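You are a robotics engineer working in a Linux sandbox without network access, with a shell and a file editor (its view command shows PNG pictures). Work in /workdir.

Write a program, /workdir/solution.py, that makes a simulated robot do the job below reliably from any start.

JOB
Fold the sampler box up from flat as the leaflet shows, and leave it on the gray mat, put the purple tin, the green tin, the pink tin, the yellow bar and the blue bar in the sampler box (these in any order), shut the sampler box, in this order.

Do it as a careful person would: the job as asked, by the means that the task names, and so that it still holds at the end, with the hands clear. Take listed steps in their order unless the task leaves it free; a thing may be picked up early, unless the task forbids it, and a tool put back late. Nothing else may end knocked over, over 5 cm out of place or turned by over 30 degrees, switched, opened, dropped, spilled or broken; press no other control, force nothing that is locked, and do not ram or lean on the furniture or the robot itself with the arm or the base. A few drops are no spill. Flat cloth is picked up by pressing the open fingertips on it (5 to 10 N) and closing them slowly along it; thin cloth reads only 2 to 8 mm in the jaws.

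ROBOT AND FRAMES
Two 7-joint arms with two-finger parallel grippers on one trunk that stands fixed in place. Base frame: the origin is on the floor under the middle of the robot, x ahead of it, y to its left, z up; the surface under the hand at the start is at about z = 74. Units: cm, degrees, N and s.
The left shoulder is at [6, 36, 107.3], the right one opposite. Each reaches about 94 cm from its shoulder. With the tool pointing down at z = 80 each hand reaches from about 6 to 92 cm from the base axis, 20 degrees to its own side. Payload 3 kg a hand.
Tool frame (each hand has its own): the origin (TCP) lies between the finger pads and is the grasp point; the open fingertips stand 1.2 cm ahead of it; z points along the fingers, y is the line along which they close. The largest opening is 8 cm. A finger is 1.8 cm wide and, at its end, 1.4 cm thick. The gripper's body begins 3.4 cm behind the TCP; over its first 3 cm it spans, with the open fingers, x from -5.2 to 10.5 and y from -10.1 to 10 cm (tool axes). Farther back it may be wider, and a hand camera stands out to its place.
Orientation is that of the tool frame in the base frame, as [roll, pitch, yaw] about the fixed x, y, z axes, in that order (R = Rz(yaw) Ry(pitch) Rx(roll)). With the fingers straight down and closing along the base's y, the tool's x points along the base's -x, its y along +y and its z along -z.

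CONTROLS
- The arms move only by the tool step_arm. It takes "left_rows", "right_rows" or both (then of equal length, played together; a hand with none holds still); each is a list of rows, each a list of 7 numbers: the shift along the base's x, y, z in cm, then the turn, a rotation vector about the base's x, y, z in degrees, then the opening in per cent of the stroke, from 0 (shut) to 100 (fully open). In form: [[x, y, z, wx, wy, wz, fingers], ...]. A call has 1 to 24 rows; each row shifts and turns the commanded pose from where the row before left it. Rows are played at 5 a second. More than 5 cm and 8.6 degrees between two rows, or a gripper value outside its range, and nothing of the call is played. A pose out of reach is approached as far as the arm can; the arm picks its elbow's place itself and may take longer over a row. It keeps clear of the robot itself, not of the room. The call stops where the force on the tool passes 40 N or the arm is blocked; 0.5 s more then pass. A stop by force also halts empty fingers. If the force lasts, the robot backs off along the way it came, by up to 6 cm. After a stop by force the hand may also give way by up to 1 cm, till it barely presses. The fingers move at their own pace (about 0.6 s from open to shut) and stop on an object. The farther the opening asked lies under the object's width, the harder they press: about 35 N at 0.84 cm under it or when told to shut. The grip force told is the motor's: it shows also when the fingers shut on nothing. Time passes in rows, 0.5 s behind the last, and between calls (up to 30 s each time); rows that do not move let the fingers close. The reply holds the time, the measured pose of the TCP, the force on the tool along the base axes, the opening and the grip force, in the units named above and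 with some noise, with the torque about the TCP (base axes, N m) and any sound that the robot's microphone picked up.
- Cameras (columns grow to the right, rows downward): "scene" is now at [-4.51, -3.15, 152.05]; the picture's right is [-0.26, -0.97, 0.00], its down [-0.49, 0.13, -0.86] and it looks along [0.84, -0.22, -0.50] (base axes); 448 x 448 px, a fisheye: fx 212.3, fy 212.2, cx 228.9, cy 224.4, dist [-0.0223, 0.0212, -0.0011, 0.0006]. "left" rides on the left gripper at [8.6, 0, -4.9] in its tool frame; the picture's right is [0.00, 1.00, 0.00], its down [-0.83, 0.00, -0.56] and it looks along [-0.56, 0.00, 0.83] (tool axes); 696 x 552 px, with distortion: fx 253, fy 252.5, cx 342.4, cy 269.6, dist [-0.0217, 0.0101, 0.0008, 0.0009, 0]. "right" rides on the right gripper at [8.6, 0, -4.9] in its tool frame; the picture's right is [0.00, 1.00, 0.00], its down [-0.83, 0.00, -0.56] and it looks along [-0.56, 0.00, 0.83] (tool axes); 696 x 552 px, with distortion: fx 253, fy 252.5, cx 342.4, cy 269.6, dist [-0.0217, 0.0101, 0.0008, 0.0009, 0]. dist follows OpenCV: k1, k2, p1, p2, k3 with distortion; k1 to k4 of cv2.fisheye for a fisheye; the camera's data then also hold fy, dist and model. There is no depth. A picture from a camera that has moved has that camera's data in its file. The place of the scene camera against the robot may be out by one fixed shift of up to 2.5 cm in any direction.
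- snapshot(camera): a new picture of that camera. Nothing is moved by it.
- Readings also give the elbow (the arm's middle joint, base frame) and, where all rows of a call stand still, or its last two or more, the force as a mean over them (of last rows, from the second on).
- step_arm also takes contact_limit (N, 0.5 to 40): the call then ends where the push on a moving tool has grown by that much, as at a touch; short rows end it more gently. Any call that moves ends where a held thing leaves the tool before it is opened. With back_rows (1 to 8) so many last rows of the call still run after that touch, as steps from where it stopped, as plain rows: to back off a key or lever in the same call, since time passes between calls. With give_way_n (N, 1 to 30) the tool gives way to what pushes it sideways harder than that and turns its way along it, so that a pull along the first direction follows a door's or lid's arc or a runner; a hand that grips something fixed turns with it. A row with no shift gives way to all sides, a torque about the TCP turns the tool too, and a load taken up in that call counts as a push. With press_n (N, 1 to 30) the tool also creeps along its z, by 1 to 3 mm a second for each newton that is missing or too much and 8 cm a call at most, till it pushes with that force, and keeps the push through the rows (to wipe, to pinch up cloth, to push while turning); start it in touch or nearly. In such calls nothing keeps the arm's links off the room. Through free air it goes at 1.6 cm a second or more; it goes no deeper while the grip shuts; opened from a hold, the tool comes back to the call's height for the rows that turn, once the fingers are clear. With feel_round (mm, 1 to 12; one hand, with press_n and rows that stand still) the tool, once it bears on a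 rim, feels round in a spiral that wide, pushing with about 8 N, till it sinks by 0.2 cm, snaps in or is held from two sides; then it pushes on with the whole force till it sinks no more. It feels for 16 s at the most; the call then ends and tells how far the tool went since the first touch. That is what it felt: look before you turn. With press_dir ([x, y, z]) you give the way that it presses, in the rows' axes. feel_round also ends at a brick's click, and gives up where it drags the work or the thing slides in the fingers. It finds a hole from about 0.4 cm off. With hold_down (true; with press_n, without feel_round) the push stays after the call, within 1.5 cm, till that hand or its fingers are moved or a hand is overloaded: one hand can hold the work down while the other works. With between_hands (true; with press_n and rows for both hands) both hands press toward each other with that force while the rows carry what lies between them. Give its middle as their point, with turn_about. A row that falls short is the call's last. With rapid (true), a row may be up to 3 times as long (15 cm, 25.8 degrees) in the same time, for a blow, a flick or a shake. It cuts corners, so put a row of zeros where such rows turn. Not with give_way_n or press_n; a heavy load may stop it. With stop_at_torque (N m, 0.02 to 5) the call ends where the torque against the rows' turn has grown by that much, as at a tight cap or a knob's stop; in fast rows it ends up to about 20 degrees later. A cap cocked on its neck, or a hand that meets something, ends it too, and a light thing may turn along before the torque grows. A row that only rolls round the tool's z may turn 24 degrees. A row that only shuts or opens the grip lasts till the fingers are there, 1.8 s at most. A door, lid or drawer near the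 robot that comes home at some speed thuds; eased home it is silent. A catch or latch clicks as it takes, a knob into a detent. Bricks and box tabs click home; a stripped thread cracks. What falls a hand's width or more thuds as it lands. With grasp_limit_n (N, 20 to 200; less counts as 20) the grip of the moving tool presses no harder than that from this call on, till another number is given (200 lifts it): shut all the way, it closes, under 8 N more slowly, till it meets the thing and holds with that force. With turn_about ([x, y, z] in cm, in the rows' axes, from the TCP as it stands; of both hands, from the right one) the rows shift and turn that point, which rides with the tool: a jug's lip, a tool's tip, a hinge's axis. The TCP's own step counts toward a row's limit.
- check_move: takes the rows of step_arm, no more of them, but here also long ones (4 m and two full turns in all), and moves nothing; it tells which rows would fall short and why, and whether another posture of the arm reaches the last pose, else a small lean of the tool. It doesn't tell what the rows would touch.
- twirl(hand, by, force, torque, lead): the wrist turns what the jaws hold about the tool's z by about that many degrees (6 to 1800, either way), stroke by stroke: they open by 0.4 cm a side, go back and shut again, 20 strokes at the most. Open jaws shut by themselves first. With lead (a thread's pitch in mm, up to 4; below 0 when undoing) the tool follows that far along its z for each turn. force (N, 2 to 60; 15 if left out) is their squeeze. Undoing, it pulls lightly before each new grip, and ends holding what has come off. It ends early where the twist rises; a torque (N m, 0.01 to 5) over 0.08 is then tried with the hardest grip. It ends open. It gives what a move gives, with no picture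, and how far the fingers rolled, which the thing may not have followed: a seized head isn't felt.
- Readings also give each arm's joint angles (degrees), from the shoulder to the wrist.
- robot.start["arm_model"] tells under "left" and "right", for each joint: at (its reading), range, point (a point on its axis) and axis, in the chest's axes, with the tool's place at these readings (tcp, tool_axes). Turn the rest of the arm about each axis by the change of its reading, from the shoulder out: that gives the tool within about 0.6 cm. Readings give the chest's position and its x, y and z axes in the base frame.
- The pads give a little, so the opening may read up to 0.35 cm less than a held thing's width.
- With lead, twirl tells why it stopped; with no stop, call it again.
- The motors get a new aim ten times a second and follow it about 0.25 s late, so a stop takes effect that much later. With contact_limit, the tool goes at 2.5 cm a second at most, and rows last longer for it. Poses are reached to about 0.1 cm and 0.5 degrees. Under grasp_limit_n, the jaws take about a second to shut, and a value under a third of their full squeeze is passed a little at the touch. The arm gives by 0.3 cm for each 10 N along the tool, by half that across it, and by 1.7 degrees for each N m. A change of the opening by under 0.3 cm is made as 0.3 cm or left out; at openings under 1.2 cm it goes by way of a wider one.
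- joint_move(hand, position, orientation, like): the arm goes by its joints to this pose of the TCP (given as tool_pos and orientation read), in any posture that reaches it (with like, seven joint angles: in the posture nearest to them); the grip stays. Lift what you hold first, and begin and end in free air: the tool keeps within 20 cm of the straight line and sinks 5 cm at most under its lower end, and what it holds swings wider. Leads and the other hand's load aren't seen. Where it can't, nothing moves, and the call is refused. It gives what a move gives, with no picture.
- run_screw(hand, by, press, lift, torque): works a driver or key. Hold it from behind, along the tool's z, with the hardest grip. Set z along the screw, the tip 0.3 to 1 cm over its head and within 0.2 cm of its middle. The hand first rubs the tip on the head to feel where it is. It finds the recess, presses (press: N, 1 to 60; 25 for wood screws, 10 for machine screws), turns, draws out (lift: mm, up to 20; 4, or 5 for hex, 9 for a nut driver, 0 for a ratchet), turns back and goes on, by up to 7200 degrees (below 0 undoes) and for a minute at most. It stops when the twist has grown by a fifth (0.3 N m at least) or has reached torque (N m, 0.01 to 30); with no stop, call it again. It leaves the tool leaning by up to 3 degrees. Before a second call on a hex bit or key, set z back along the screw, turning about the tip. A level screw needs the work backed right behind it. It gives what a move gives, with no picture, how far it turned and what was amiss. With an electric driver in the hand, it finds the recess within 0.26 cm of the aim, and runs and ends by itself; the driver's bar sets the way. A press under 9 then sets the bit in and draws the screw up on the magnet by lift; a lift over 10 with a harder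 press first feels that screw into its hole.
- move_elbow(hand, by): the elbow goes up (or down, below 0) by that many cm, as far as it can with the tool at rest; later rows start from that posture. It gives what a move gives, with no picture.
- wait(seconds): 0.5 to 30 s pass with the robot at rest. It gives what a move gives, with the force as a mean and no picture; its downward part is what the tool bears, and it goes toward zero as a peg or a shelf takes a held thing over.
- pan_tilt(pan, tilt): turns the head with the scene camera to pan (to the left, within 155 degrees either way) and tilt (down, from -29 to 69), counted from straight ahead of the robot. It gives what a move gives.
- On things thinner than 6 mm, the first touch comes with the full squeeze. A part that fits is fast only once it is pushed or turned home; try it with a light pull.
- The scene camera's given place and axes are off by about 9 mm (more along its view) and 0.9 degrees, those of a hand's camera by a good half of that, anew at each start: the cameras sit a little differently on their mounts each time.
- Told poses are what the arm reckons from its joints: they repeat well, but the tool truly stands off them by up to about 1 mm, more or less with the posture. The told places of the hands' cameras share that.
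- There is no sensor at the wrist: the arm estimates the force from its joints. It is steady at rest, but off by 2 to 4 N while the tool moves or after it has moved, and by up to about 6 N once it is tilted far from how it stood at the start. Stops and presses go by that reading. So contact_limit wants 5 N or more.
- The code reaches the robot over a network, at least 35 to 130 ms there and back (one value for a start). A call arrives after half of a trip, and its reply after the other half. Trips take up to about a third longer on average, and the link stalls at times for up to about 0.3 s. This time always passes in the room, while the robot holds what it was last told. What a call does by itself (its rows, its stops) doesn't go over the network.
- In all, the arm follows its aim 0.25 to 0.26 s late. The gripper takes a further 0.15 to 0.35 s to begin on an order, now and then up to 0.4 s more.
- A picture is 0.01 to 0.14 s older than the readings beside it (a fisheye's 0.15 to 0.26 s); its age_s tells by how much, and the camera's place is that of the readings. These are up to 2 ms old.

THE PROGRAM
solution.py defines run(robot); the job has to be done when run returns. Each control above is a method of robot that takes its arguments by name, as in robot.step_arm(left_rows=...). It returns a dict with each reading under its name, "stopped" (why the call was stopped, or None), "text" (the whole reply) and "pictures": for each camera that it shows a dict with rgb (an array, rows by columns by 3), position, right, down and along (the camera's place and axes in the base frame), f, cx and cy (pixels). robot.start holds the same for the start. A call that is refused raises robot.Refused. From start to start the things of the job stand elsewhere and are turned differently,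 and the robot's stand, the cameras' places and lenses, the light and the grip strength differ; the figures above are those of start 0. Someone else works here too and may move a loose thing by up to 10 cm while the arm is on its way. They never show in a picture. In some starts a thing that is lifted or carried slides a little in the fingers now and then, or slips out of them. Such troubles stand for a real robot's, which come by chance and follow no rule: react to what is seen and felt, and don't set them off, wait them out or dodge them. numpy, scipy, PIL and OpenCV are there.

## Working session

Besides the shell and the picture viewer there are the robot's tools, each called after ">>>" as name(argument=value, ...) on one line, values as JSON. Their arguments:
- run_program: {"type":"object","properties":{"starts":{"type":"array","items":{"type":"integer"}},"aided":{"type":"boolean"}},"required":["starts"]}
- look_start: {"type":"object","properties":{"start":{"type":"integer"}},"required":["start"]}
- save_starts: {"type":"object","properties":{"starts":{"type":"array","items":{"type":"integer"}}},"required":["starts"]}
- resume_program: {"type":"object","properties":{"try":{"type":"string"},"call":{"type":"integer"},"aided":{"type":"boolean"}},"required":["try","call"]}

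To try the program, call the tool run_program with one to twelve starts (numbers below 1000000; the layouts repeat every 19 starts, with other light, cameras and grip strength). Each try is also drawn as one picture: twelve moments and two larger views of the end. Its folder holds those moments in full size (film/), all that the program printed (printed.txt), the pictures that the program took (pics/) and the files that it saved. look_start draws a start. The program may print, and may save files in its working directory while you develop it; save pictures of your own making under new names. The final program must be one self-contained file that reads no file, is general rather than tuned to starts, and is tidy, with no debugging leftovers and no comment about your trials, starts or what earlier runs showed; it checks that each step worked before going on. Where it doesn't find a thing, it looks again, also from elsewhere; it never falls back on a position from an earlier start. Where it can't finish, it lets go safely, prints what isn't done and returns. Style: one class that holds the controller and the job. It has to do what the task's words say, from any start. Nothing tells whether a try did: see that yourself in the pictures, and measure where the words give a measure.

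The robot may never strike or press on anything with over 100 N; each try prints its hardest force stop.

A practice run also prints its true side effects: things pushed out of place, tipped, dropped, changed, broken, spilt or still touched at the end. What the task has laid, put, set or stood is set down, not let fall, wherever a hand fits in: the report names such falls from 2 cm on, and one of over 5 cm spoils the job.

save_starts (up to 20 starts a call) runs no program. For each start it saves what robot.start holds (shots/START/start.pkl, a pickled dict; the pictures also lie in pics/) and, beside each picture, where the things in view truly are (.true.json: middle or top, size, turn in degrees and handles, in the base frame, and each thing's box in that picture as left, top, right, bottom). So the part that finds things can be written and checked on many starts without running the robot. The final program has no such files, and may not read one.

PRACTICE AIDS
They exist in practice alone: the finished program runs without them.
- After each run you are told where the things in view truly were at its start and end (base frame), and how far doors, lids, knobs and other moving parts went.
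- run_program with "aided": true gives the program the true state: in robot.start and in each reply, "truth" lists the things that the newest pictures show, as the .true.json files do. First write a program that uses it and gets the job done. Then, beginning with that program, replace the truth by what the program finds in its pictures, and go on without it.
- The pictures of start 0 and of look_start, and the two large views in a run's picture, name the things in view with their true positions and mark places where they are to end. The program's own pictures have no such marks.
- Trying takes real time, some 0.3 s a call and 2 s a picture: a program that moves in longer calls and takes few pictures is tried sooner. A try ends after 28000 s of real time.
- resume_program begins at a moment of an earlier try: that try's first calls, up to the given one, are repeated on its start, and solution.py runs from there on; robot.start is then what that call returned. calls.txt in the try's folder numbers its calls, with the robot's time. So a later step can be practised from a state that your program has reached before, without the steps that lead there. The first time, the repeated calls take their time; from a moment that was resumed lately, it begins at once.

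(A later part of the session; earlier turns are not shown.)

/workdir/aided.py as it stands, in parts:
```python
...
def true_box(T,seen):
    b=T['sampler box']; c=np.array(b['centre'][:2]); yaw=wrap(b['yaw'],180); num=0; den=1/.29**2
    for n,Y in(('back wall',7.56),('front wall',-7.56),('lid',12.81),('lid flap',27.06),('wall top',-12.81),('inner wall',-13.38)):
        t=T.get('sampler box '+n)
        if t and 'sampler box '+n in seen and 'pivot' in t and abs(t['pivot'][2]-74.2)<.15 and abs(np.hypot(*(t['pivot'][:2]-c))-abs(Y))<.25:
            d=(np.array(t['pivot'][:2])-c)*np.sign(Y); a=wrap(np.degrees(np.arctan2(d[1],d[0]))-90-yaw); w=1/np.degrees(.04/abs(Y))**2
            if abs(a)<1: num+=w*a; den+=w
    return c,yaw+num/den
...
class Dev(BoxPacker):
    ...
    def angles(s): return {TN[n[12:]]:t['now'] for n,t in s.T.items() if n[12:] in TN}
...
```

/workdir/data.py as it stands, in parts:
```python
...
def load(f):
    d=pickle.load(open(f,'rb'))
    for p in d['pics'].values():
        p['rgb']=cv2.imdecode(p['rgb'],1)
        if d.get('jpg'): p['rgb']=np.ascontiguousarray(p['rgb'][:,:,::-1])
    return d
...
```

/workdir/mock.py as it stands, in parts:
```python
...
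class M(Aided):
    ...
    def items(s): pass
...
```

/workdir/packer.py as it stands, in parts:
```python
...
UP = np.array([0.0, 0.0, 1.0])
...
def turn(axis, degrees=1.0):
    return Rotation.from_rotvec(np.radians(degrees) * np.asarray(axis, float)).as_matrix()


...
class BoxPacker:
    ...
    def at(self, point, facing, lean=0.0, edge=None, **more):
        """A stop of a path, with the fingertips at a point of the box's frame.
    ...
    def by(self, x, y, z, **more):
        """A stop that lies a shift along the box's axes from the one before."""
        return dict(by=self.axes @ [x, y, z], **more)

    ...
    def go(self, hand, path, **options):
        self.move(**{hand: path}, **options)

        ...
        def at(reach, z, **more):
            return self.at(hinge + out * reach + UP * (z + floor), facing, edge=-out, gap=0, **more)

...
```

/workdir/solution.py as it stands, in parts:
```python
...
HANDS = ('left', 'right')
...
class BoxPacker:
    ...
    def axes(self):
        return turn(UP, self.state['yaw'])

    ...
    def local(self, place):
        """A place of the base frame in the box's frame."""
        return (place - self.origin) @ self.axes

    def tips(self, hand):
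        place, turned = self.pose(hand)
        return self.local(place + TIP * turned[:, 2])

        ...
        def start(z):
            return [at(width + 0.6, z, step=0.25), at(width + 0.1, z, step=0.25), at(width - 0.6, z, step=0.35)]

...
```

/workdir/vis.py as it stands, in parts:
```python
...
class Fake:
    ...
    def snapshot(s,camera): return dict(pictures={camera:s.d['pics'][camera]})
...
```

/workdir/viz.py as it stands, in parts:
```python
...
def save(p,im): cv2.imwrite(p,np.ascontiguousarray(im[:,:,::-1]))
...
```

```bash
cd /workdir && cat src/b_motion.py && cat src/model.py && sed -n 285,360p src/c_vision.py
```

```text
class BoxPacker:
    def __init__(self, robot):
        self.robot = robot
        self.now = robot.start
        self.jaw = {hand: self.now[hand + '_finger_gap'] for hand in HANDS}
        self.aim = {}
        self.step = self.trouble = self.load = self.lost = None
        self.mat = None
        self.white, self.locked, self.clicked = {}, (), False
        self.packed, self.fallen = set(), set()
        self.state = {'x': 0.0, 'y': 0.0, 'yaw': 180.0, **dict.fromkeys(HINGES + MOUNTS['left'] + MOUNTS['right'], 0.0)}

    @property
    def origin(self):
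        return np.array([self.state['x'], self.state['y'], MAT_Z])

    @property
    def axes(self):
        return turn(UP, self.state['yaw'])

    # ------------------------------------------------------------------ motion

    def pose(self, hand):
        return (np.array(self.now[hand + '_tool_pos'], float),
                Rotation.from_euler('xyz', self.now[hand + '_orientation'], degrees=True).as_matrix())

    def local(self, place):
        """A place of the base frame in the box's frame."""
        return (place - self.origin) @ self.axes

    def tips(self, hand):
        place, turned = self.pose(hand)
        return self.local(place + TIP * turned[:, 2])

    def at(self, point, facing, lean=0.0, edge=None, **more):
        """A stop of a path, with the fingertips at a point of the box's frame.

        The camera's side of the hand faces `facing`, and the hand leans toward the lid by `lean`. With `edge`, a
        direction, the point is where the outer edge of the fingertip on that side goes.
        """
        turned = turn([-lean, 0, 0]) @ turn(UP, facing) @ np.diag([1.0, -1.0, -1.0])
        place = np.asarray(point, float) - TIP * turned[:, 2]
        if edge is not None:
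            place -= turned[:, 1] * np.sign(turned[:, 1] @ edge) * (FINGER + more.get('gap', 0.0) / 2)
        return dict(place=self.origin + self.axes @ place, turned=self.axes @ turned, **more)

    def by(self, x, y, z, **more):
        """A stop that lies a shift along the box's axes from the one before."""
        return dict(by=self.axes @ [x, y, z], **more)

    def poses(self, hand, path):
        """The poses and openings, one for each row, that lead through the stops of a path."""
        def split(matrix):
            yaw = wrap(np.degrees(np.arctan2(-matrix[0, 1], matrix[1, 1])), WRIST_MIDDLE[hand])
            return yaw, turn(UP, -yaw) @ matrix

        poses = [(*self.aim[hand], self.jaw[hand])]
        for stop in path:
            place, turned, gap = poses[-1]
            shift, new_gap = stop.get('place', place) + stop.get('by', 0.0) - place, stop.get('gap', gap)
            (yaw, lean), (new_yaw, new_lean) = split(turned), split(stop.get('turned', turned))
            tilt = Rotation.from_matrix(new_lean @ lean.T).as_rotvec(degrees=True)
            count = int(np.ceil(max(np.linalg.norm(shift) / stop.get('step', 4.0), stop.get('rows', 1),
                                    np.hypot(new_yaw - yaw, np.linalg.norm(tilt)) / 8.0) - 1e-6))
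            poses += [(place + shift * part, turn(UP, yaw + (new_yaw - yaw) * part) @ turn(tilt, part) @ lean,
                       gap + (new_gap - gap) * part if stop.get('ramp') else new_gap)
                      for part in np.arange(1, count + 1) / count]
        return poses[1:]

    def row(self, hand, place, turned, gap):
        shift, twist = place - self.aim[hand][0], Rotation.from_matrix(turned @ self.aim[hand][1].T).as_rotvec(degrees=True)
        part = 1 / max(1.0, np.linalg.norm(shift) / 4.9, np.linalg.norm(twist) / 8.5)
        self.aim[hand], self.jaw[hand] = (self.aim[hand][0] + shift * part, turn(twist, part) @ self.aim[hand][1]), gap
        return [*map(float, shift * part), *map(float, twist * part), float(np.clip(gap / 8 * 100, 0, 100))]

    def play(self, rows, options):
        self.now = self.robot.step_arm(**rows, **options)
        self.clicked |= 'click' in self.now['text']

    def try_move(self, left=None, right=None, onward=False, **options):
        """Moves one hand or both along their paths and tells whether they got through.

        A path starts from the measured pose, or with `onward` from the last aim of a hand that is pushed off it.
        Card that slides off a finger counts as a lost load and ends a call; the path then goes on.
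        """
        paths = {hand: path for hand, path in zip(HANDS, (left, right)) if path}
        self.aim.update({hand: self.pose(hand) for hand in paths if not onward or hand not in self.aim})
        plans = {hand: self.poses(hand, path) for hand, path in paths.items()}
        count, done = max(map(len, plans.values())), 0
        while done < count:
            part = range(done, min(done + 24, count))
            self.play({hand + '_rows': [self.row(hand, *plan[min(i, len(plan) - 1)]) for i in part]
                       for hand, plan in plans.items()}, options)
            stop = self.now['stopped'] or ''
            if stop or 'out of reach' in self.now['text']:
                self.aim = {hand: self.pose(hand) for hand in plans}
                if 'left the tool' not in stop or self.load:
                    return False
                done += max(int(re.search(r'row (\d+)', stop).group(1)) - 1, 0)
            else:
                done = part.stop
        return True

    def move(self, left=None, right=None, **options):
        if not self.try_move(left, right, **options):
            raise RuntimeError(self.now['stopped'] or 'a pose is out of reach')

    def go(self, hand, path, **options):
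        self.move(**{hand: path}, **options)

    def swing(self, stop, wrist=-62.0):
        """Takes the right hand to a stop in free air by the joints, its elbow outward and its last joint near `wrist`."""
        orientation = Rotation.from_matrix(stop['turned']).as_euler('xyz', degrees=True)
        self.now = self.robot.joint_move(hand='right', position=stop['place'].tolist(), orientation=orientation.tolist(),
                                         like=ELBOW_OUT + [wrist])
        if self.now['stopped']:
            raise RuntimeError(self.now['stopped'])

    def wait(self, seconds):
        self.now = self.robot.wait(seconds=seconds)

    def press(self, hand, force):
        """Bears down on what is just under the hand; the push stays until the hand is moved."""
        for _ in range(5):
            missing = force - self.now[hand + '_contact_force'][2]
            if missing < 3:
                return
            self.go(hand, [dict(by=-UP * missing / STIFFNESS, step=0.3)], onward=True)
        raise RuntimeError('there is nothing to bear on')

    def brace(self, hand, way):
        """A hand that bears down also pushes sideways; this turns that push along a way of the box's frame."""
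        way = self.axes @ way
        self.go(hand, [dict(by=way * np.clip((6 + way @ self.now[hand + '_contact_force']) / STIFFNESS, 0, 0.6), step=0.2)], onward=True)

    def rise(self, height, *hands):
        """Lifts the hands straight up till their fingertips are at least that high."""
        self.move(**{hand: [dict(by=UP * max(height - self.tips(hand)[2], 0), step=2.5)] for hand in hands or HANDS})

    def lift_elbows(self):
        """Rows let an elbow drift outward, where the wall is; this brings it back over its arm."""
        for hand, outward in zip(HANDS, (1, -1)):
            arm, elbow = (np.subtract(self.now[hand + part][:2], SHOULDER[hand]) for part in ('_tool_pos', '_elbow'))
            if outward * (arm[0] * elbow[1] - arm[1] * elbow[0]) > 8 * np.linalg.norm(arm):
                self.now = self.robot.move_elbow(hand=hand, by=20)

def blank_panels():
    """For each panel: the one it hangs on, a point of its hinge, the way from there out, and its outline when flat."""
    def mirrored(half):
        return half + [(-x, y) for x, y in half[::-1]]

    top, inner = -WALL_Y - WALL, -WALL_Y - WALL - WALL_TOP
    tab, foot = inner - INNER, inner - INNER + 0.22
    lid, flap = WALL_Y + WALL, WALL_Y + WALL + LID
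    panels = {
        'base': (None, (0, 0), (0, 1), mirrored([(SIDE_X, -WALL_Y), (SIDE_X, WALL_Y)])),
        'front': ('base', (0, -WALL_Y), (0, -1), mirrored([(9.22, -WALL_Y), (9.22, top)])),
        'top': ('front', (0, top), (0, -1), mirrored([(8.86, top), (8.86, inner)])),
        'inner': ('top', (0, inner), (0, -1), mirrored([(8.86, inner), (8.59, foot), (6.7, foot), (6.55, tab),
                                                         (3.25, tab), (3.1, foot)])),
        'back': ('base', (0, WALL_Y), (0, 1), mirrored([(9.22, WALL_Y), (9.22, lid)])),
        'lid': ('back', (0, lid), (0, 1), mirrored([(WING_X, lid), (WING_X, flap)])),
        'flap': ('lid', (0, flap), (0, 1), mirrored([(8.21, flap), (7.04, flap + FLAP)]))}
    for side, name in ((1, 'near'), (-1, 'far')):
        rim = SIDE_X + WALL
        panels[name + ' side'] = ('base', (SIDE_X * side, 0), (side, 0),
                                  [(x * side, y) for x, y in ((SIDE_X, -EAR_Y), (rim, -EAR_Y), (rim, EAR_Y), (SIDE_X, EAR_Y))])
        wing = [(0, 0.65), (0.8, 0.8), (1.8, 1.45), (3.08, 2.9), (4.43, 5.45), (4.43, 11.95), (0, 13.65)]
        panels[name + ' wing'] = ('lid', (WING_X * side, 0), (side, 0), [((WING_X + u) * side, lid + s) for u, s in wing])
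        ear = [(9.4, EAR_Y), (rim - 0.17, EAR_Y), (rim - 0.17, 11.35), (13.12, 13.23), (9.4, 13.23)]
        for end, place in ((1, ' back ear'), (-1, ' front ear')):
            panels[name + place] = (name + ' side', (0, EAR_Y * end), (0, end), [(x * side, y * end) for x, y in ear])
    return panels


def outline_marks():
    """Points along the panels' outlines when flat, each with its panel and its ways along the edge and outward."""
    marks = []
    for index, (*_, outline) in enumerate(PANELS.values()):
        corners = np.array(outline, np.float32)
        sense = np.sign(cv2.contourArea(corners, oriented=True))
        for start, end in zip(corners, np.roll(corners, -1, 0)):
            length = np.linalg.norm(end - start)
            x, y = (end - start) / length
            marks += [(index, (*(start + s * np.array([x, y])), 0), (x, y, 0), (sense * y, -sense * x, 0))
                      for s in np.arange(0.4, length - 0.3, 0.5)]
    return [np.array(column) for column in zip(*marks)]


def panel_chart():
    """The flat blank drawn at 20 pixels a cm around the pixel (700, 700), each panel in its number; -1 is beside it."""
    chart = np.full((1400, 1400), -1, np.int16)
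    for index, (*_, outline) in enumerate(PANELS.values()):
        cv2.fillPoly(chart, [np.int32(np.round(np.array(outline) * 20 + 700))], index)
    return chart


PANELS = blank_panels()
HINGES = list(PANELS)[1:]
MARK_PANEL, MARK_PLACE, MARK_ALONG, MARK_OUT = outline_marks()
CHART = panel_chart()

# Angles at which the front wall, its top and its inner wall, and the back wall, the lid and its flap may come to rest.
ROLL = (0, 0, 0), (15, 0, 15), (35, 15, 20), (35, 55, 20), (35, 55, 52), (52, 55, 52), (90, 85, 93)
LID_POSES = *product((32, 55, 78), (0, 20, 40), (62,)), (85, 65, 62), (88, 91, 89)

# The tins and bars: the width in the jaws, and points of the coloured part, from the item's middle.
WIDTH = {'bar': 3.6, 'tin': 4.2}
SHAPE = {'bar': np.array([(x, y, z) + 0.17 * axis * np.sign((x, y, z)) for axis in np.eye(3)
                          for x, y, z in product(np.linspace(-2.43, 2.43, 4), (-1.63, 0, 1.63), (-0.73, 0.73))]),
         'tin': np.array([(r * cos(a), r * sin(a), z) for a in range(0, 360, 10) for r, z in ((2.13, 0), (2.13, 0.75), (2, 0.9))]),
         'underside': np.array([(2 * cos(a), 2 * sin(a), 0.9) for a in range(0, 360, 10)])}

# Roll, pitch and yaw near which an item lies: flat, or in any way after a fall.
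FLAT = {'bar': [(0, 0, 0), (0, 0, 90)], 'tin': [(0, 0, 0)]}
FALLEN = {'bar': FLAT['bar'] + [(90, 0, 0), (90, 0, 90), (0, 90, 0), (0, 90, 90)],
          'tin': FLAT['tin'] + [(90, 0, yaw) for yaw in range(0, 360, 90)]}
WAYS = np.array([(cos(a), sin(a)) for a in range(0, 360, 12)]).T

# Their colours: the hue, how far it may be off, and the least saturation.
COLOUR = {'yellow bar': (53, 13, 0.3), 'blue bar': (206, 26, 0.2), 'purple tin': (268, 28, 0.15),
          'green tin': (125, 35, 0.15), 'pink tin': (335, 28, 0.15)}

# Where each goes in the box, in the order of packing, and how the hand faces there so that its fingers have room.
SLOTS = {'green tin': (3.3, 4.2, -90), 'pink tin': (-3.3, 4.2, -90), 'yellow bar': (5.3, -1.7, 0),
         'blue bar': (-5.3, -1.7, 0), 'purple tin': (0, -1.2, 0)}

# Points along the faces of the folded box's walls.
WALLS = np.array([point for part in np.linspace(-1, 1, 37) for face in (0, 1) for point in (
    (9 * part, -6.85 - 0.85 * face, 0), (9 * part, 7 + 0.4 * face, 0), (9 + 0.3 * face, 7.4 * part, 0), (-9 - 0.3 * face, 7.4 * part, 0))])

# The table's top in cells of half a cm.
CELL = 0.5
TABLE = np.stack(np.meshgrid(np.arange(15, 105, CELL), np.arange(-80, 70, CELL), [MAT_Z], indexing='ij'), -1)[:, :, 0]

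# What is fitted to the pictures besides the hinges' angles: the box's pose and how each camera sits on its mount.
POSE = {'x': 1.0, 'y': 1.0, 'yaw': 2.0}
MOUNTS = {hand: [f'{hand} {kind} {axis}' for kind in ('shift', 'tilt') for axis in 'xyz'] for hand in HANDS}
        fallen = best(found)
        if kind == 'tin' and fallen and fallen['tilt'] > 70:
            fallen = max((each for each in found if each['misfit'] < fallen['misfit'] + 0.04), key=lambda each: self.shine(views[-1], each))
        return fallen if fallen and fallen['misfit'] < 0.6 * flat['misfit'] else flat

    def in_field(self, place):
        """Whether a place is on the table between the lid's end of the mat and the left arm's reach."""
        x, y = place[:2] - self.mat
        return -24 < y < 66 and -23 < x < (19 if y < 21 else 34)

    def look(self, *hands, **expected):
        """Follows small moves of the box and its raised panels, from where the hands are, and checks expected angles."""
        views, state = [self.view(hand) for hand in hands or HANDS], {**self.state, **expected}
        state = self.fit(views, state, {**POSE, **{name: 6.0 for name in HINGES if state[name] > 5 and name not in self.locked}})
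        if not self.agrees(views, state):
            raise RuntimeError('the box is not as it was')
        if expected and self.score(views, state) < self.score(views, self.state):
            raise RuntimeError('the card has not followed the hand')
        self.state = state

    def survey(self, middle):
        """Pictures of the whole table, from high above either side of its middle."""
        self.move(**{hand: [dict(place=np.array([54, middle + 35 * side, MAT_Z + 35]), gap=self.jaw[hand],
                                 turned=turn(UP, 90 * side) @ np.diag([1.0, -1.0, -1.0]))] for hand, side in zip(HANDS, (1, -1))})
        return [self.view(hand) for hand in HANDS]

    def calibrate(self):
        """Finds the mat and the blank, and learns from the blank's outline how the cameras sit on their mounts."""
        views = self.survey(-5)
        self.find_mat(views)
        self.white = {view['hand']: self.mat_gray(view) for view in views}
        self.state.update(x=self.mat[0], y=self.mat[1], yaw=180.0, **dict.fromkeys(MOUNTS['left'] + MOUNTS['right'], 0.0))
        self.state = self.find_box(views)
        for stops in ((((0, -7, 14), 85), ((3, 26, 10), 60)), (((3, -12, 14), 0), ((3, 17, 14), 0)),
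                      (((0, -14, 20), -90), ((0, 22, 20), 90))):
            self.move(**{hand: [self.at(point, facing + 180 - self.state['yaw'])] for hand, (point, facing) in zip(HANDS, stops)})
            views += [self.view(hand) for hand in HANDS]
        play = {'x': 2.0, 'y': 2.0, 'yaw': 3.0, **dict.fromkeys(MOUNTS['left'] + MOUNTS['right'], 0.5)}
        self.state = self.fit(views, self.state, play, (2, 1.5, 1, 0.6, 0.4, 0.2, 0.2, 0.2))
        self.find_mat(views[:2])
        return all(self.agrees([view], self.state) for view in views)

    def review(self, options=({},), x=0):
        """Looks at the box from both ends, the left hand from `x`, and takes the best of the options, which are sets of angles.

        After a step that met no trouble, a near tie goes to the last option.
        """
        def best(views, state):
            trials = [self.fit(views, {**state, **option}, {**POSE, **dict.fromkeys(option, 8.0)}) for option in options]
            return max(trials, key=lambda trial: self.score(views, trial) + 6 * (trial is trials[-1] and not self.trouble))

        lid_up = max(option.get('back', self.state['back']) for option in options) > 10
        self.move(left=[self.at((x, -15, 17) if lid_up else (x, -12, 14), -90)],
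                  right=[self.at((0, 33, 18) if lid_up else (0, 22, 14), 90)])
        self.lift_elbows()
        views = [self.view(hand) for hand in HANDS]
        state = best(views, self.state)
        if not all(self.agrees([view], state) for view in views):
            views = self.survey(self.mat[1])
            state = best(views, self.find_box(views))
            if not self.agrees(views, state):
                raise RuntimeError('the box is not to be found')
        self.state = state
```

```bash
cd /workdir && cat aided.py && cat sol_full.py && cat latch.py && cat tr.sh && ls runs/082_start208 && tail -30 runs/082_start208/calls.txt && cat runs/082_start208/printed.txt
```

```text
"""Dev subclass: logging against the truth (never used for control), data recording."""
import pickle, inspect, numpy as np, builtins
from packer import *
import packer
from dev import clear
TN={'back wall':'back','left back ear':'far back ear','left side':'far side','lid':'lid','left lid wing':'far wing','right back ear':'near back ear','front wall':'front','wall top':'top','left front ear':'far front ear','inner wall':'inner','right lid wing':'near wing','right side':'near side','right front ear':'near front ear','lid flap':'flap'}
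AB={'back':'BW','far back ear':'fBE','far side':'fS','lid':'LID','far wing':'fW','near back ear':'nBE','front':'FW','top':'WT','far front ear':'fFE','inner':'IW','near wing':'nW','near side':'nS','near front ear':'nFE','flap':'FL'}
def true_box(T,seen):
    b=T['sampler box']; c=np.array(b['centre'][:2]); yaw=wrap(b['yaw'],180); num=0; den=1/.29**2
    for n,Y in(('back wall',7.56),('front wall',-7.56),('lid',12.81),('lid flap',27.06),('wall top',-12.81),('inner wall',-13.38)):
        t=T.get('sampler box '+n)
        if t and 'sampler box '+n in seen and 'pivot' in t and abs(t['pivot'][2]-74.2)<.15 and abs(np.hypot(*(t['pivot'][:2]-c))-abs(Y))<.25:
            d=(np.array(t['pivot'][:2])-c)*np.sign(Y); a=wrap(np.degrees(np.arctan2(d[1],d[0]))-90-yaw); w=1/np.degrees(.04/abs(Y))**2
            if abs(a)<1: num+=w*a; den+=w
    return c,yaw+num/den
def log(*a):
    with open('trace.txt','a') as f: builtins.print(*a,file=f)
def both(*a): builtins.print(*a); log('>>',*a)
packer.print=both
class Spy:
    """Passes calls on and shows the replies to the logger."""
    def __init__(s,robot,owner): s.r=robot; s.o=owner; s.start=robot.start; s.Refused=robot.Refused; s.n=0
    def __getattr__(s,k):
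        def call(**a):
            r=getattr(s.r,k)(**a); s.n+=1; s.o.upd(r); return r
        return call
class Dev(BoxPacker):
    def __init__(s,robot):
        s.T={}; s.seen=[]; s.nlook=0; s.last={}; s.q6=99; s.ag=[]
        super().__init__(Spy(robot,s)); s.upd(robot.start)
    def upd(s,r):
        if r.get('truth'): s.seen=[t['name'] for t in r['truth']]
        for t in r.get('truth',[]):
            o=s.T.get(t['name'])
            if o and 'centre' in t and (t['name']=='sampler box' or ' tin' in t['name'] or ' bar' in t['name']):
                d=np.subtract(t['centre'],o['centre'])
                if np.linalg.norm(d)>1.5 and t['name']!=(s.load or {}).get('name') and 'slide_box' not in [f.function for f in inspect.stack(0)]: log('  MOVED',t['name'],d.round(1),'tilt',t.get('tilt'),'t=%.0f'%s.now['clock'])
            s.T[t['name']]=t
    def angles(s): return {TN[n[12:]]:t['now'] for n,t in s.T.items() if n[12:] in TN}
    def play(s,rows,options):
        S={h:list(s.pose(h))+[s.now[h+'_finger_gap']] for h in HANDS}; m=99
        for i in range(len(next(iter(rows.values())))):
            for h in HANDS:
                if h+'_rows' in rows:
                    r=rows[h+'_rows'][i]; S[h]=[S[h][0]+r[:3],turn(r[3:6])@S[h][1],r[6]*.08]
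            if i%2 and np.linalg.norm(S['left'][0]-S['right'][0])<26: m=min(m,clear(*S['left'],*S['right']))
        if m<1.0: log('  !! hand clearance %.1f'%m)
        super().play(rows,options)
        s.q6=min(s.q6,*(abs(s.now[h+'_joint angles'][5]) for h in HANDS))
        if s.now['stopped']: log('  STOP t=%.0f #%d'%(s.now['clock'],s.robot.n),s.now['stopped'][:150]); s.note('  at stop')
        for l in s.now['text'].split('\n'):
            if 'hear' in l: log('  SOUND t=%.0f'%s.now['clock'],l)
            elif 'short' in l or 'reach' in l or 'robot' in l: log('  NOTE',l[:260])
    def note(s,tag=''):
        f=lambda h:h[0].upper()+' '+' '.join(f'{v:.1f}' for v in s.tips(h))+' F '+' '.join(f'{v:.0f}' for v in s.axes.T@np.array(s.now[h+'_contact_force']))+' g%.1f'%s.now[h+'_finger_gap']
        o=''
        if 'sampler box' in s.T:
            b=s.T['sampler box']; d=s.local(np.array(b['centre'])); A=s.angles()
            a=' '.join(f'{AB[n]}={v:.0f}' for n,v in A.items() if abs(v-s.last.get(n,0))>.9); s.last.update({n:v for n,v in A.items() if abs(v-s.last.get(n,0))>.9})
            o=f"box {d[0]:.1f} {d[1]:.1f} y{wrap(b['yaw']-s.state['yaw']):.0f}{' t%d'%b['tilt'] if b['tilt'] else ''} {a}"
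        log(f"{tag} t={s.now['clock']:.0f} #{s.robot.n} q6={s.q6:.0f}|",' | '.join(f(h) for h in HANDS),'|',o); s.q6=99
    def view(s,hand):
        v=super().view(hand); s.nlook+=1
        tag='/'.join(f.function for f in inspect.stack(0)[1:6][::-1] if f.function[0]!='<' and f.function not in('attempt','work','do_job','run','look'))
        pic={k:x for k,x in v.items() if k not in('tone','hands','hand')}; pic['rgb']=cv2.imencode('.jpg',pic['rgb'][:,:,::-1],[1,97])[1]
        pickle.dump(dict(tag=f'{s.step}/{tag}',pics={hand:pic},now={k:x for k,x in s.now.items() if k not in('pictures','truth')},T=dict(s.T),seen=list(s.seen),state=dict(s.state),mat=s.mat,white=s.white,load=s.load,n=s.robot.n,jpg=True),open(f"look_{s.nlook:03d}.pkl",'wb'))
        return v
    def agrees(s,views,state):
        c=np.concatenate([e['clear'][e['before_mat']] for e in (s.match(v,state,.25) for v in views)]); s.ag.append('%d:%.2f'%(len(c),c.mean() if len(c) else 1))
        return super().agrees(views,state)
    def err(s,tag):
        o=''
        if 'sampler box' in s.T:
            c,yaw=true_box(s.T,s.seen); A=s.angles()
            o='err %.2f %.2f %.1f '%(s.state['x']-c[0],s.state['y']-c[1],s.state['yaw']-yaw)+' '.join(f'{AB[n]} {A[n]:.0f}:{s.state[n]:.0f}' for n in A if abs(A[n]-s.state[n])>7)
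        log(f'  {tag} L{s.nlook}',' '.join(s.ag),'at %.1f %.1f %.1f'%tuple(s.state[k] for k in POSE),o); s.ag=[]
    def look(s,*a,**k):
        try: super().look(*a,**k)
        finally: s.err('look')
    def review(s,options=({},),x=0):
        try: super().review(options,x)
        finally: s.err('review '+' '.join(f'{AB[n]}={s.state[n]:.0f}' for n in options[0]))
    def calibrate(s):
        r=super().calibrate(); s.err('calibrate %s mat %s'%(r,s.mat)); return r
    def spot(s,views,name,height,play):
        r=super().spot(views,name,height,play)
        if name in (s.step or '') or 'check' in (s.step or ''):
            t=s.T.get(name)
            log(f'  spot L{s.nlook} {name} x{len(views)}',r and 'misfit %.2f at %s'%(r['misfit'],s.local(r['place']).round(1)),r and t and 'err %s tilt %.0f/%s'%((r['middle']-t['centre']).round(2),r['tilt'],t['tilt']))
        return r
    def attempt(s,step,action,done,*a):
        log('==',step,'t=%.0f #%d'%(s.now['clock'],s.robot.n)); n=[0]
        def act():
            n[0]+=1
            if n[0]>1: both('again:',step,'t=%.0f #%d'%(s.now['clock'],s.robot.n))
            if n[0]>s.tries and 'pack' not in step: raise SystemExit
            action()
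        super().attempt(step,act,done,*a); s.note('done')
    def lift_elbows(s):
        a=[s.now[h+'_elbow'] for h in HANDS]; n=s.robot.n; super().lift_elbows()
        if s.robot.n>n: log('  elbows',np.round(a),'->',np.round([s.now[h+'_elbow'] for h in HANDS]).ravel(),s.now['stopped'],s.now['text'][:150].replace('\n',' '))
    def swing(s,stop,wrist=-62.):
        h='right'; t=s.now['clock']; super().swing(stop,wrist); log('  swing %.1f s'%(s.now['clock']-t),np.round(s.now[h+'_joint angles']),np.round(s.pose(h)[0]-stop['place'],2))
    def take(s,name,item,others,*g): log('  take',np.round(g,1),'tilt %.0f'%item['tilt']); super().take(name,item,others,*g); log('  holds',{k:np.round(v,1) for k,v in s.load.items() if k in('width','below','aside')},s.now['left_finger_gap'])
    def stroke(s,a,f,b,**o): log('  stroke',np.round(a,1),round(f),np.round(b,1),'drag' if o else 'tip'); super().stroke(a,f,b,**o)
    tries=9
    def restore(s,run,n):
        d=pickle.load(open(f'/workdir/runs/{run}/look_{n:03d}.pkl','rb')); s.state,s.mat,s.white=dict(d['state']),d['mat'],d['white']; s.T={**d['T'],**s.T}
import sys
sys.path.insert(0,'/workdir')
from aided import *
def run(robot):
    s=Dev(robot); s.tries=4
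    try: s.do_job()
    except SystemExit: print('aborted')
from aided import *
class L(Dev):
    def sync(s,run,n):
        s.restore(run,n); s.robot.snapshot(camera='left'); s.robot.snapshot(camera='scene'); s.step='front'
        s.aim={h:s.pose(h) for h in HANDS}; s.note('start')
    def n(s,t): s.robot.snapshot(camera='left'); s.note(t)
    def variant(s):
        pads=s.front_pads
        s.go('right', [dict(by=UP * 3, step=0.6)], onward=True)
        s.clicked=False
        for z in (1.55, 1.8):
            s.go('left', [pads(2.5, -0.3, z, step=0.3), pads(1.1, -0.15, z, rows=5), dict(rows=2)], onward=True, grasp_limit_n=200); s.n('pads')
            s.go('left', [dict(gap=0, rows=6)], onward=True, grasp_limit_n=20); s.n('pinch')
            s.go('left', [pads(1.1, -0.15, z), dict(rows=3)], onward=True); s.n('eased')
            s.go('left', [pads(1.1, -0.15, 0.85, step=0.2)], onward=True); s.n('palm')
            s.go('left', [dict(gap=0, rows=6)], grasp_limit_n=20); s.n('shut')
            for _ in range(10):
                if s.clicked or s.now['left_finger_gap'] > 1.0 or s.now['left_contact_force'][2] > 34: break
                s.go('left', [dict(by=-UP * 0.2, rows=2)], onward=True)
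            s.n('down')
            s.go('left', [pads(0.6, 0, 1.0, step=0.4), pads(1.6, -0.9, 1.0, rows=5)], onward=True); s.n('open')
            if s.clicked: break
#!/bin/bash
# short digest of a run's trace
for r in "$@"; do echo "-- $r"; grep -v "^down\|^taken\|^77\|  swing\|click\|^floor\|^one\|^end\|^pinch\|^==\|^done\|  spot\|  grip\|^two\|^up \|^on \|^pads\|^shut \|^seat\|^creased\|^astride\|^in \|^29\|^back\|MOVED sampler box \[.*tilt 1" runs/$r/trace.txt | awk '/^  look|^  calib/{bad=0; for(i=1;i<=NF;i++){ if($i~/^[0-9]+:[01]\./){split($i,a,":"); if(a[2]<0.72)bad=1} if($i=="err"&&($(i+1)^2>.12||$(i+2)^2>.12||$(i+3)^2>1))bad=1 } if(!bad)next} /^  review/{for(i=2;i<=NF&&$i~/=/;i++)s=s" "$i; next} {print substr($0,1,175)} END{print s}'; done
calls.txt
film
film.png
pics
printed.txt
solution.py
362 608.1 s step_arm
363 611.6 s step_arm
364 614.2 s step_arm
365 617.3 s step_arm
366 617.4 s snapshot
367 617.6 s snapshot
368 618.4 s step_arm
369 618.5 s snapshot
370 618.7 s snapshot
371 621.9 s step_arm
372 621.9 s snapshot
373 622.0 s snapshot
374 623.9 s step_arm
375 624.9 s step_arm
376 625.9 s step_arm
377 629.4 s step_arm
378 632.2 s step_arm
379 634.6 s step_arm
380 634.7 s snapshot
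381 637.0 s step_arm
382 639.4 s step_arm
383 641.8 s step_arm
384 643.6 s step_arm
385 645.8 s step_arm
386 647.3 s step_arm
387 650.3 s step_arm
388 651.3 s step_arm
389 654.3 s step_arm
390 654.5 s snapshot
391 654.6 s snapshot
shut the lid: stopped in row 5 (left hand): the force on the tool changed by as much as was asked; the commanded pose now lies on the row's line, as far along as the tool got
The box is folded, packed and shut.
```

```bash
cd /workdir && cat > sol_diag.py <<'EOF'
import sys
sys.path.insert(0,'/workdir')
from aided import *
def run(robot):
    s=Dev(robot)
    print(robot.start['text'][:900])
    for c in ('left','right','scene'): s.robot.snapshot(camera=c)
    c,yaw=true_box(s.T,s.seen); s.state.update(x=c[0],y=c[1],yaw=yaw)
    print(c,yaw,s.angles())
    for h in HANDS: print(h,s.tips(h).round(2),(s.axes.T@np.array(s.now[h+'_contact_force'])).round(1),s.now[h+'_finger_gap'])
    for n,t in s.T.items():
        if 'tin' in n or 'bar' in n: print(n,s.local(np.array(t['centre'])).round(2),t.get('tilt'),t.get('yaw'))
EOF
cp sol_diag.py solution.py
```

```text
(no output)
```

>>> resume_program(try="082_start208", call=386, aided=true)

```text
start 208: the program ran to its end; ended at 648 s after 3 calls; force stops 0; side effects: sampler back is still touched; sampler lid is still touched; picture: runs/083_start208/film.png
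truly, at the start (base frame, cm): sampler box middle [60.6, -6.0, 74.2], turned -173.0 degrees; gray mat top [62.1, -11.0, 74.0], turned -90.0 degrees; purple tin middle [57.4, 36.3, 75.9], turned 1.0 degrees; sampler box inside top [60.6, -6.1, 74.3], turned -173.0 degrees; green tin middle [57.6, 27.3, 75.9], turned 1.0 degrees; pink tin middle [57.8, 18.3, 75.9], turned 1.0 degrees; yellow bar middle [49.9, 32.2, 75.9], turned 1.0 degrees; blue bar middle [50.1, 22.2, 75.9], turned 1.0 degrees; sampler box back wall middle [61.7, -16.1, 74.2], turned to -0.0 degrees (shut 90.0, open 0.0); sampler box right side middle [48.9, -7.3, 74.2], turned to -0.0 degrees (shut 90.0, open 0.0); sampler box right back ear middle [50.1, -17.4, 74.2], turned to 0.0 degrees (shut 90.0, open 0.0); sampler box left side middle [72.3, -4.6, 74.2], turned to -0.0 degrees (shut 90.0, open 0.0); sampler box left back ear middle [73.4, -14.7, 74.2], turned to 0.0 degrees (shut 90.0, open 0.0); sampler box front wall middle [59.4, 4.2, 74.2], turned to -0.0 degrees (shut 90.0, open 0.0); sampler box lid middle [62.8, -25.8, 74.2], turned to 0.0 degrees (shut 90.0, open 0.0); cream prep board middle [53.9, 27.2, 74.5], turned 1.0 degrees
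truly, at the end (base frame, cm): sampler box middle [58.8, -13.6, 74.2], turned -180.0 degrees; yellow bar middle [53.6, -11.8, 75.2], turned 90.0 degrees; sampler box wall top middle [58.7, -6.3, 79.4], turned to 88.3 degrees (shut 90.0, open 0.0); sampler box lid flap middle [58.7, -7.1, 79.3], turned to 93.0 degrees (shut 90.0, open 0.0); sampler box back wall middle [58.8, -21.2, 76.8], turned to 87.4 degrees (shut 90.0, open 0.0); sampler box front wall middle [58.7, -6.0, 76.8], turned to 89.5 degrees (shut 90.0, open 0.0); sampler box right back ear middle [52.5, -20.8, 76.8], turned to 91.9 degrees (shut 90.0, open 0.0); sampler box right front ear middle [52.5, -6.3, 76.8], turned to 89.6 degrees (shut 90.0, open 0.0); sampler box lid middle [58.8, -14.3, 80.5], turned to 84.1 degrees (shut 90.0, open 0.0); sampler box right lid wing middle [50.2, -13.7, 78.5], turned to 94.5 degrees (shut 90.0, open 0.0); sampler box left side middle [67.9, -13.5, 76.8], turned to 89.2 degrees (shut 90.0, open 0.0); sampler box right side middle [49.6, -13.6, 76.8], turned to 89.2 degrees (shut 90.0, open 0.0); box leaflet middle [90.1, -11.0, 87.3], turned -90.0 degrees; cream prep board middle [53.9, 27.2, 74.5], turned 1.0 degrees; guest towel middle [79.6, -60.2, 75.9], its own corners [[74.0, -49.3, 74.3], [72.4, -63.2, 75.9], [68.6, -71.2, 74.7], [81.5, -50.6, 79.0]], 33% lying open
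truly, parts that move: sampler box back wall turns from 90 (shut) to 0 (open) degrees: -0 at the start, -0.4 to 90.6 on the way, 87.4 at the end; sampler box right side turns from 90 (shut) to 0 (open) degrees: -0 at the start, -0 to 140.1 on the way, 89.2 at the end; sampler box right back ear turns from 90 (shut) to 0 (open) degrees: 0 at the start, -8.5 to 172 on the way, 91.9 at the end; sampler box left side turns from 90 (shut) to 0 (open) degrees: -0 at the start, -0 to 141.2 on the way, 89.2 at the end; sampler box left back ear turns from 90 (shut) to 0 (open) degrees: 0 at the start, -10.9 to 172 on the way, 92 at the end; sampler box front wall turns from 90 (shut) to 0 (open) degrees: -0 at the start, -0 to 90.5 on the way, 89.5 at the end; sampler box lid turns from 90 (shut) to 0 (open) degrees: 0 at the start, -0.3 to 84.1 on the way, 84.1 at the end; sampler box lid flap turns from 90 (shut) to 0 (open) degrees: 0 at the start, 0 to 125 on the way, 93 at the end
clock: 647.3
left_tool_pos: [58.8, -6.22, 80.93]
left_orientation: [-159.5, 0.0, 179.9]
left_contact_force: [0.6, -1.8, 2.7]
left_torque: [-0.21, 0.02, -0.15]
left_finger_gap: 8.0
left_gripper_force: 0.2
left_joint angles: [17.0, 42.0, 21.2, 106.4, 8.8, 22.8, 23.9]
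left_elbow: [30.79, 25.31, 125.6]
right_tool_pos: [58.9, -22.89, 79.29]
right_orientation: [-179.8, 35.2, -89.4]
right_contact_force: [0.3, 0.3, 0.1]
right_torque: [-0.12, -0.14, 0.29]
right_finger_gap: 8.0
right_gripper_force: 0.0
right_joint angles: [-39.6, 41.5, 45.7, 128.3, 18.3, 22.4, -109.4]
right_elbow: [29.2, -47.5, 127.09]
left joints allow a turn about the tool's z of: [280.0, -120.0]
chest position: [-0.0, -0.0, 107.3]
chest axes: [[1.0, 0.0, 0.0001], [0.0, 1.0, 0.0], [-0.0001, 0.0, 1.0]]
head pan, tilt: [-3.7, 42.2]
stopped in row 5 (left hand): the force on the tool changed by as much as was asked; the commanded p
[ 58.8 -13.6] 180.24374597406668 {'top': 88.3, 'flap': 93.0, 'back': 87.4, 'inner': 90.9, 'front': 89.5, 'far back ear': 92.0, 'near back ear': 91.9, 'far front ear': 89.6, 'near front ear': 89.6, 'lid': 84.1, 'near wing': 94.5, 'far side': 89.2, 'near side': 89.2}
left [-0.03 -6.96  5.77] [-0.6  1.8  2.7] 8.0
right [-0.06  8.6   4.27] [-0.3 -0.3  0.1] 8.0
purple tin [ 0.09 -1.3   1.16] 0 9.0
green tin [3.32 4.19 1.16] 0 -82.0
pink tin [-3.38  4.11  1.16] 0 -90.0
yellow bar [ 5.19 -1.82  1.16] 0 90.0
blue bar [-5.51 -1.78  1.16] 0 90.0
```

```bash
cd /workdir && cp final_082.py solution.py && ls runs/083_start208/pics && python3 -c "
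from PIL import Image
import glob
fs=sorted(glob.glob('runs/083_start208/pics/*.png'))[-3:]
ims=[Image.open(f) for f in fs]
W=sum(i.width for i in ims);o=Image.new('RGB',(W,552));x=0
for i in ims:o.paste(i,(x,0));x+=i.width
o.save('tmp.png');print(fs)"
```

```text
435_left.json
435_left.png
436_right.json
436_right.png
437_scene.json
437_scene.png
['runs/083_start208/pics/435_left.png', 'runs/083_start208/pics/436_right.png', 'runs/083_start208/pics/437_scene.png']
```

View /workdir/tmp.png

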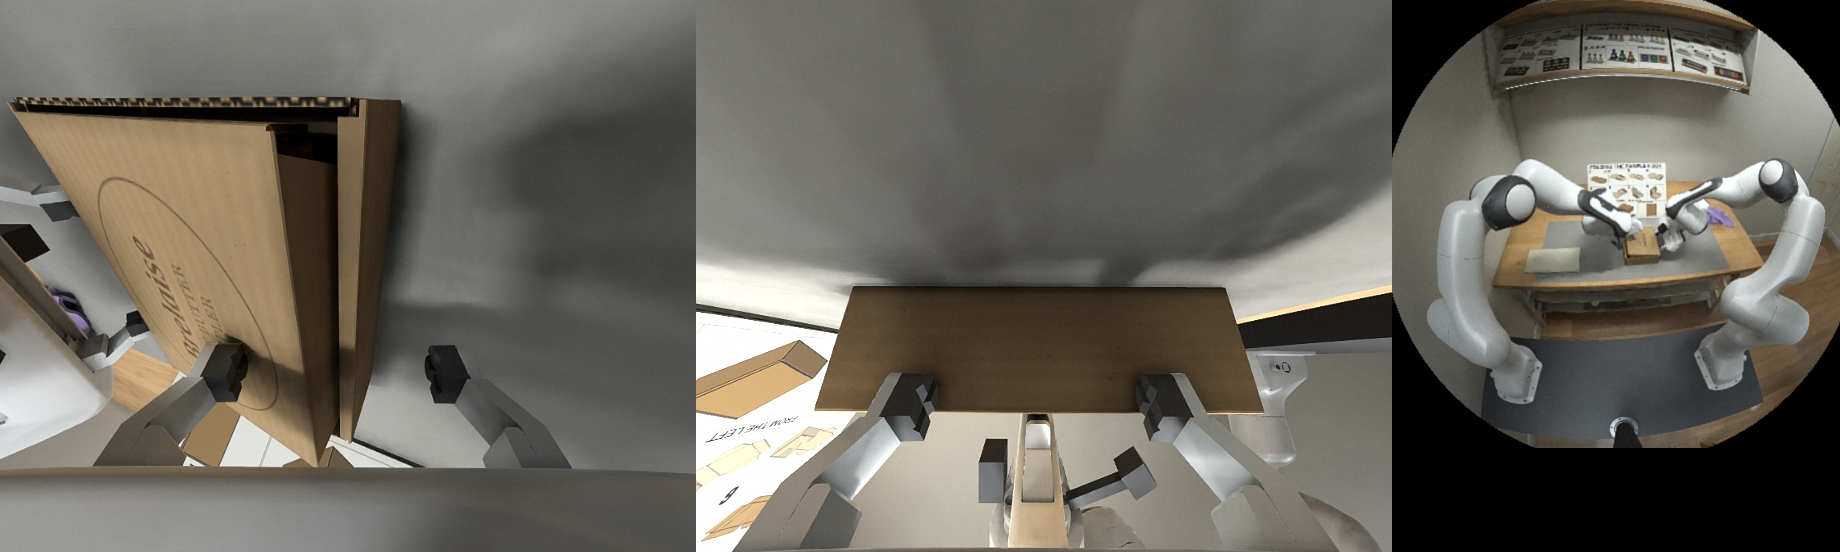

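```bash
cd /workdir && cat > sol_diag.py <<'EOF'
import sys
sys.path.insert(0,'/workdir')
from aided import *
def run(robot):
    s=Dev(robot)
    for c in ('left','right','scene'): s.robot.snapshot(camera=c)
    c,yaw=true_box(s.T,s.seen); s.state.update(x=c[0],y=c[1],yaw=yaw)
    print(c,yaw,s.angles())
    s.go('left',[dict(by=UP*8,step=1)]); s.go('right',[s.by(0,2,0,step=.5),dict(by=UP*10)])
    for p,f in (((-6,-14,8),-60),((-9,-12,6),-45),((-4,-16,6),-90)):
        try: s.go('left',[dict(by=UP*2),s.at((p[0],p[1],12),f),s.at(p,f)])
        except RuntimeError as e: print(e)
        s.robot.snapshot(camera='left'); print([n for n in s.seen if 'wing' in n],s.angles().get('far wing'))
    print(s.T.get('sampler box left lid wing'))
EOF
cp sol_diag.py solution.py
python3 - <<'EOF'
import glob,pickle,numpy as np,sys
sys.path.insert(0,'/workdir')
from packer import wrap,turn,UP
for r in sorted(glob.glob('runs/0[5-8]*')):
    fs=sorted(glob.glob(r+'/look_*.pkl'))
    if len(fs)<60: continue
    d=None
    for f in fs[::-1][:12]:
        e=pickle.load(open(f,'rb'))
        if e['tag'].startswith('shut the lid'): d=e
    if not d: continue
    T=d['T']; b=T['sampler box']; R=turn(UP,b['yaw'])
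    g=lambda n:T.get('sampler box '+n,{}).get('now')
    print(r[5:],'wings',g('right lid wing'),g('left lid wing'),'est %.0f %.0f'%(d['state']['near wing'],d['state']['far wing']),'sides',g('right side'),g('left side'),[((np.array(T[n]['centre'])-b['centre'])@R)[:2].round(2).tolist() for n in('yellow bar','blue bar','purple tin')])
EOF
```

```text
054_start19 wings 93.9 95.0 est 94 93 sides 89.2 89.2 [[5.17, -2.07], [-4.94, -1.86], [-0.19, -1.29]]
056_start20 wings 93.6 95.2 est 95 99 sides 89.2 89.2 [[5.27, -1.82], [-5.24, -1.78], [0.15, -1.3]]
056_start45 wings 94.5 95.5 est 97 97 sides 89.2 89.2 [[5.24, -1.68], [-5.27, -1.82], [0.15, -1.31]]
056_start49 wings 93.7 95.5 est 99 98 sides 89.2 89.2 [[5.2, -1.8], [-5.3, -1.7], [0.2, -1.3]]
057_start42 wings 93.8 95.0 est 95 97 sides 89.2 89.2 [[5.24, -1.88], [-5.27, -1.82], [-0.05, -1.3]]
057_start51 wings 94.0 94.5 est 96 95 sides 89.2 89.2 [[5.3, -1.8], [-5.1, -1.9], [0.5, -1.3]]
057_start52 wings 94.9 95.2 est 96 94 sides 89.2 89.2 [[5.37, -1.89], [-5.13, -1.91], [0.58, -1.21]]
057_start53 wings 93.6 95.8 est 96 98 sides 89.2 89.2 [[5.22, -1.68], [-5.1, -1.74], [0.34, -1.22]]
057_start54 wings 94.3 94.5 est 94 94 sides 89.2 89.2 [[5.27, -1.69], [-5.13, -1.71], [0.28, -1.21]]
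059_start55 wings 93.8 95.5 est 93 94 sides 89.2 89.2 [[5.34, -1.69], [-5.26, -1.72], [-0.05, -1.3]]
059_start56 wings 94.4 94.8 est 99 97 sides 89.2 89.2 [[5.4, -1.7], [-5.1, -1.5], [-0.0, -1.2]]
059_start57 wings 93.5 95.4 est 98 98 sides 89.2 89.2 [[5.4, -1.7], [-5.0, -1.9], [-0.2, -1.4]]
059_start59 wings 94.3 95.2 est 92 95 sides 89.2 89.2 [[5.27, -1.69], [-5.33, -1.71], [0.08, -1.2]]
059_start60 wings 94.2 95.2 est 95 95 sides 89.2 89.2 [[5.24, -1.88], [-5.27, -1.82], [0.45, -1.52]]
059_start62 wings 93.7 95.0 est 93 97 sides 89.2 89.2 [[5.37, -1.59], [-4.93, -1.51], [0.08, -1.0]]
059_start63 wings 95.3 94.6 est 96 96 sides 89.2 89.2 [[5.17, -1.69], [-5.23, -1.71], [-0.02, -1.2]]
069_start100 wings 96.1 97.1 est 99 100 sides 89.2 89.2 [[5.28, -1.87], [-5.14, -1.85], [0.2, -1.42]]
069_start102 wings 93.9 96.1 est 94 97 sides 89.2 89.2 [[5.41, -1.89], [-5.2, -1.73], [-0.07, -1.4]]
069_start108 wings 94.5 95.0 est 99 96 sides 89.2 89.2 [[5.31, -1.78], [-5.3, -1.73], [0.14, -1.11]]
073_start111 wings 94.3 94.6 est 99 98 sides 89.2 89.2 [[5.27, -1.79], [-5.23, -1.91], [0.38, -1.41]]
079_start102 wings 94.3 97.3 est 94 98 sides 89.2 89.2 [[5.18, -1.97], [-5.15, -1.95], [0.1, -1.41]]
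079_start112 wings 94.6 94.7 est 98 97 sides 89.2 89.2 [[5.57, -1.8], [-5.23, -1.81], [-0.02, -1.3]]
079_start114 wings 94.2 95.5 est 96 98 sides 89.2 89.2 [[5.24, -1.78], [-5.27, -1.82], [-0.05, -1.3]]
079_start115 wings 95.0 95.1 est 96 97 sides 89.2 89.2 [[5.37, -1.59], [-5.23, -1.71], [-0.02, -1.2]]
079_start116 wings 94.4 96.0 est 96 98 sides 89.2 89.2 [[5.25, -1.48], [-5.26, -1.62], [0.56, -1.12]]
```

>>> resume_program(try="082_start208", call=386, aided=true)

```text
start 208: the program ran to its end; ended at 659 s after 11 calls; force stops 0; side effects: none; picture: runs/084_start208/film.png
truly, at the start (base frame, cm): sampler box middle [60.6, -6.0, 74.2], turned -173.0 degrees; gray mat top [62.1, -11.0, 74.0], turned -90.0 degrees; purple tin middle [57.4, 36.3, 75.9], turned 1.0 degrees; sampler box inside top [60.6, -6.1, 74.3], turned -173.0 degrees; green tin middle [57.6, 27.3, 75.9], turned 1.0 degrees; pink tin middle [57.8, 18.3, 75.9], turned 1.0 degrees; yellow bar middle [49.9, 32.2, 75.9], turned 1.0 degrees; blue bar middle [50.1, 22.2, 75.9], turned 1.0 degrees; sampler box back wall middle [61.7, -16.1, 74.2], turned to -0.0 degrees (shut 90.0, open 0.0); sampler box right side middle [48.9, -7.3, 74.2], turned to -0.0 degrees (shut 90.0, open 0.0); sampler box right back ear middle [50.1, -17.4, 74.2], turned to 0.0 degrees (shut 90.0, open 0.0); sampler box left side middle [72.3, -4.6, 74.2], turned to -0.0 degrees (shut 90.0, open 0.0); sampler box left back ear middle [73.4, -14.7, 74.2], turned to 0.0 degrees (shut 90.0, open 0.0); sampler box front wall middle [59.4, 4.2, 74.2], turned to -0.0 degrees (shut 90.0, open 0.0); sampler box lid middle [62.8, -25.8, 74.2], turned to 0.0 degrees (shut 90.0, open 0.0); cream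 prep board middle [53.9, 27.2, 74.5], turned 1.0 degrees
truly, at the end (base frame, cm): sampler box middle [58.8, -13.5, 74.2], turned -180.0 degrees; sampler box wall top middle [58.7, -6.2, 79.4], turned to 88.3 degrees (shut 90.0, open 0.0); sampler box front wall middle [58.7, -5.9, 76.8], turned to 89.5 degrees (shut 90.0, open 0.0); sampler box lid flap middle [58.7, -7.0, 79.4], turned to 92.9 degrees (shut 90.0, open 0.0); sampler box back wall middle [58.8, -21.2, 76.8], turned to 87.2 degrees (shut 90.0, open 0.0); sampler box lid middle [58.8, -14.3, 80.5], turned to 83.9 degrees (shut 90.0, open 0.0); sampler box left lid wing middle [67.2, -13.6, 78.6], turned to 97.3 degrees (shut 90.0, open 0.0); sampler box left side middle [67.9, -13.5, 76.8], turned to 89.2 degrees (shut 90.0, open 0.0); sampler box right lid wing middle [50.2, -13.7, 78.6], turned to 94.5 degrees (shut 90.0, open 0.0); sampler box right side middle [49.6, -13.6, 76.8], turned to 89.2 degrees (shut 90.0, open 0.0); cream prep board middle [53.9, 27.2, 74.5], turned 1.0 degrees; box leaflet middle [90.1, -11.0, 87.3], turned -90.0 degrees; guest towel middle [79.6, -60.2, 75.9], its own corners [[74.0, -49.3, 74.3], [72.4, -63.2, 75.9], [68.6, -71.2, 74.7], [81.5, -50.6, 79.0]], 33% lying open
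truly, parts that move: sampler box back wall turns from 90 (shut) to 0 (open) degrees: -0 at the start, -0 to 87.4 on the way, 87.2 at the end; sampler box right side turns from 90 (shut) to 0 (open) degrees: -0 at the start, -0 to 89.2 on the way, 89.2 at the end; sampler box right back ear turns from 90 (shut) to 0 (open) degrees: 0 at the start, 0 to 91.9 on the way, 91.1 at the end; sampler box left side turns from 90 (shut) to 0 (open) degrees: -0 at the start, -0 to 89.2 on the way, 89.2 at the end; sampler box left back ear turns from 90 (shut) to 0 (open) degrees: 0 at the start, 0 to 0 on the way, 0 at the end; sampler box front wall turns from 90 (shut) to 0 (open) degrees: -0 at the start, -0 to 89.5 on the way, 89.5 at the end; sampler box lid turns from 90 (shut) to 0 (open) degrees: 0 at the start, 0 to 84.1 on the way, 83.9 at the end; sampler box wall top turns from 90 (shut) to 0 (open) degrees: 88.3 at the start, 88.3 to 88.3 on the way, 88.3 at the end
[ 58.8 -13.6] 180.24374597406668 {'top': 88.3, 'flap': 93.0, 'back': 87.4, 'front': 89.5, 'near back ear': 91.9, 'near front ear': 89.6, 'lid': 84.1, 'near wing': 94.5, 'far side': 89.2, 'near side': 89.2}
['sampler box left lid wing', 'sampler box right lid wing'] 97.3
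['sampler box left lid wing', 'sampler box right lid wing'] 97.3
['sampler box left lid wing', 'sampler box right lid wing'] 97.3
{'name': 'sampler box left lid wing', 'centre': [67.2, -13.6, 78.6], 'handles': [[67.0, -12.1, 77.1]], 'moves': 'turns', 'axis': [-0.01, 0.99, 0.15], 'pivot': [67.5, -14.2, 80.5], 'now': 97.3, 'shut_open': [90.0, 0.0]}
```

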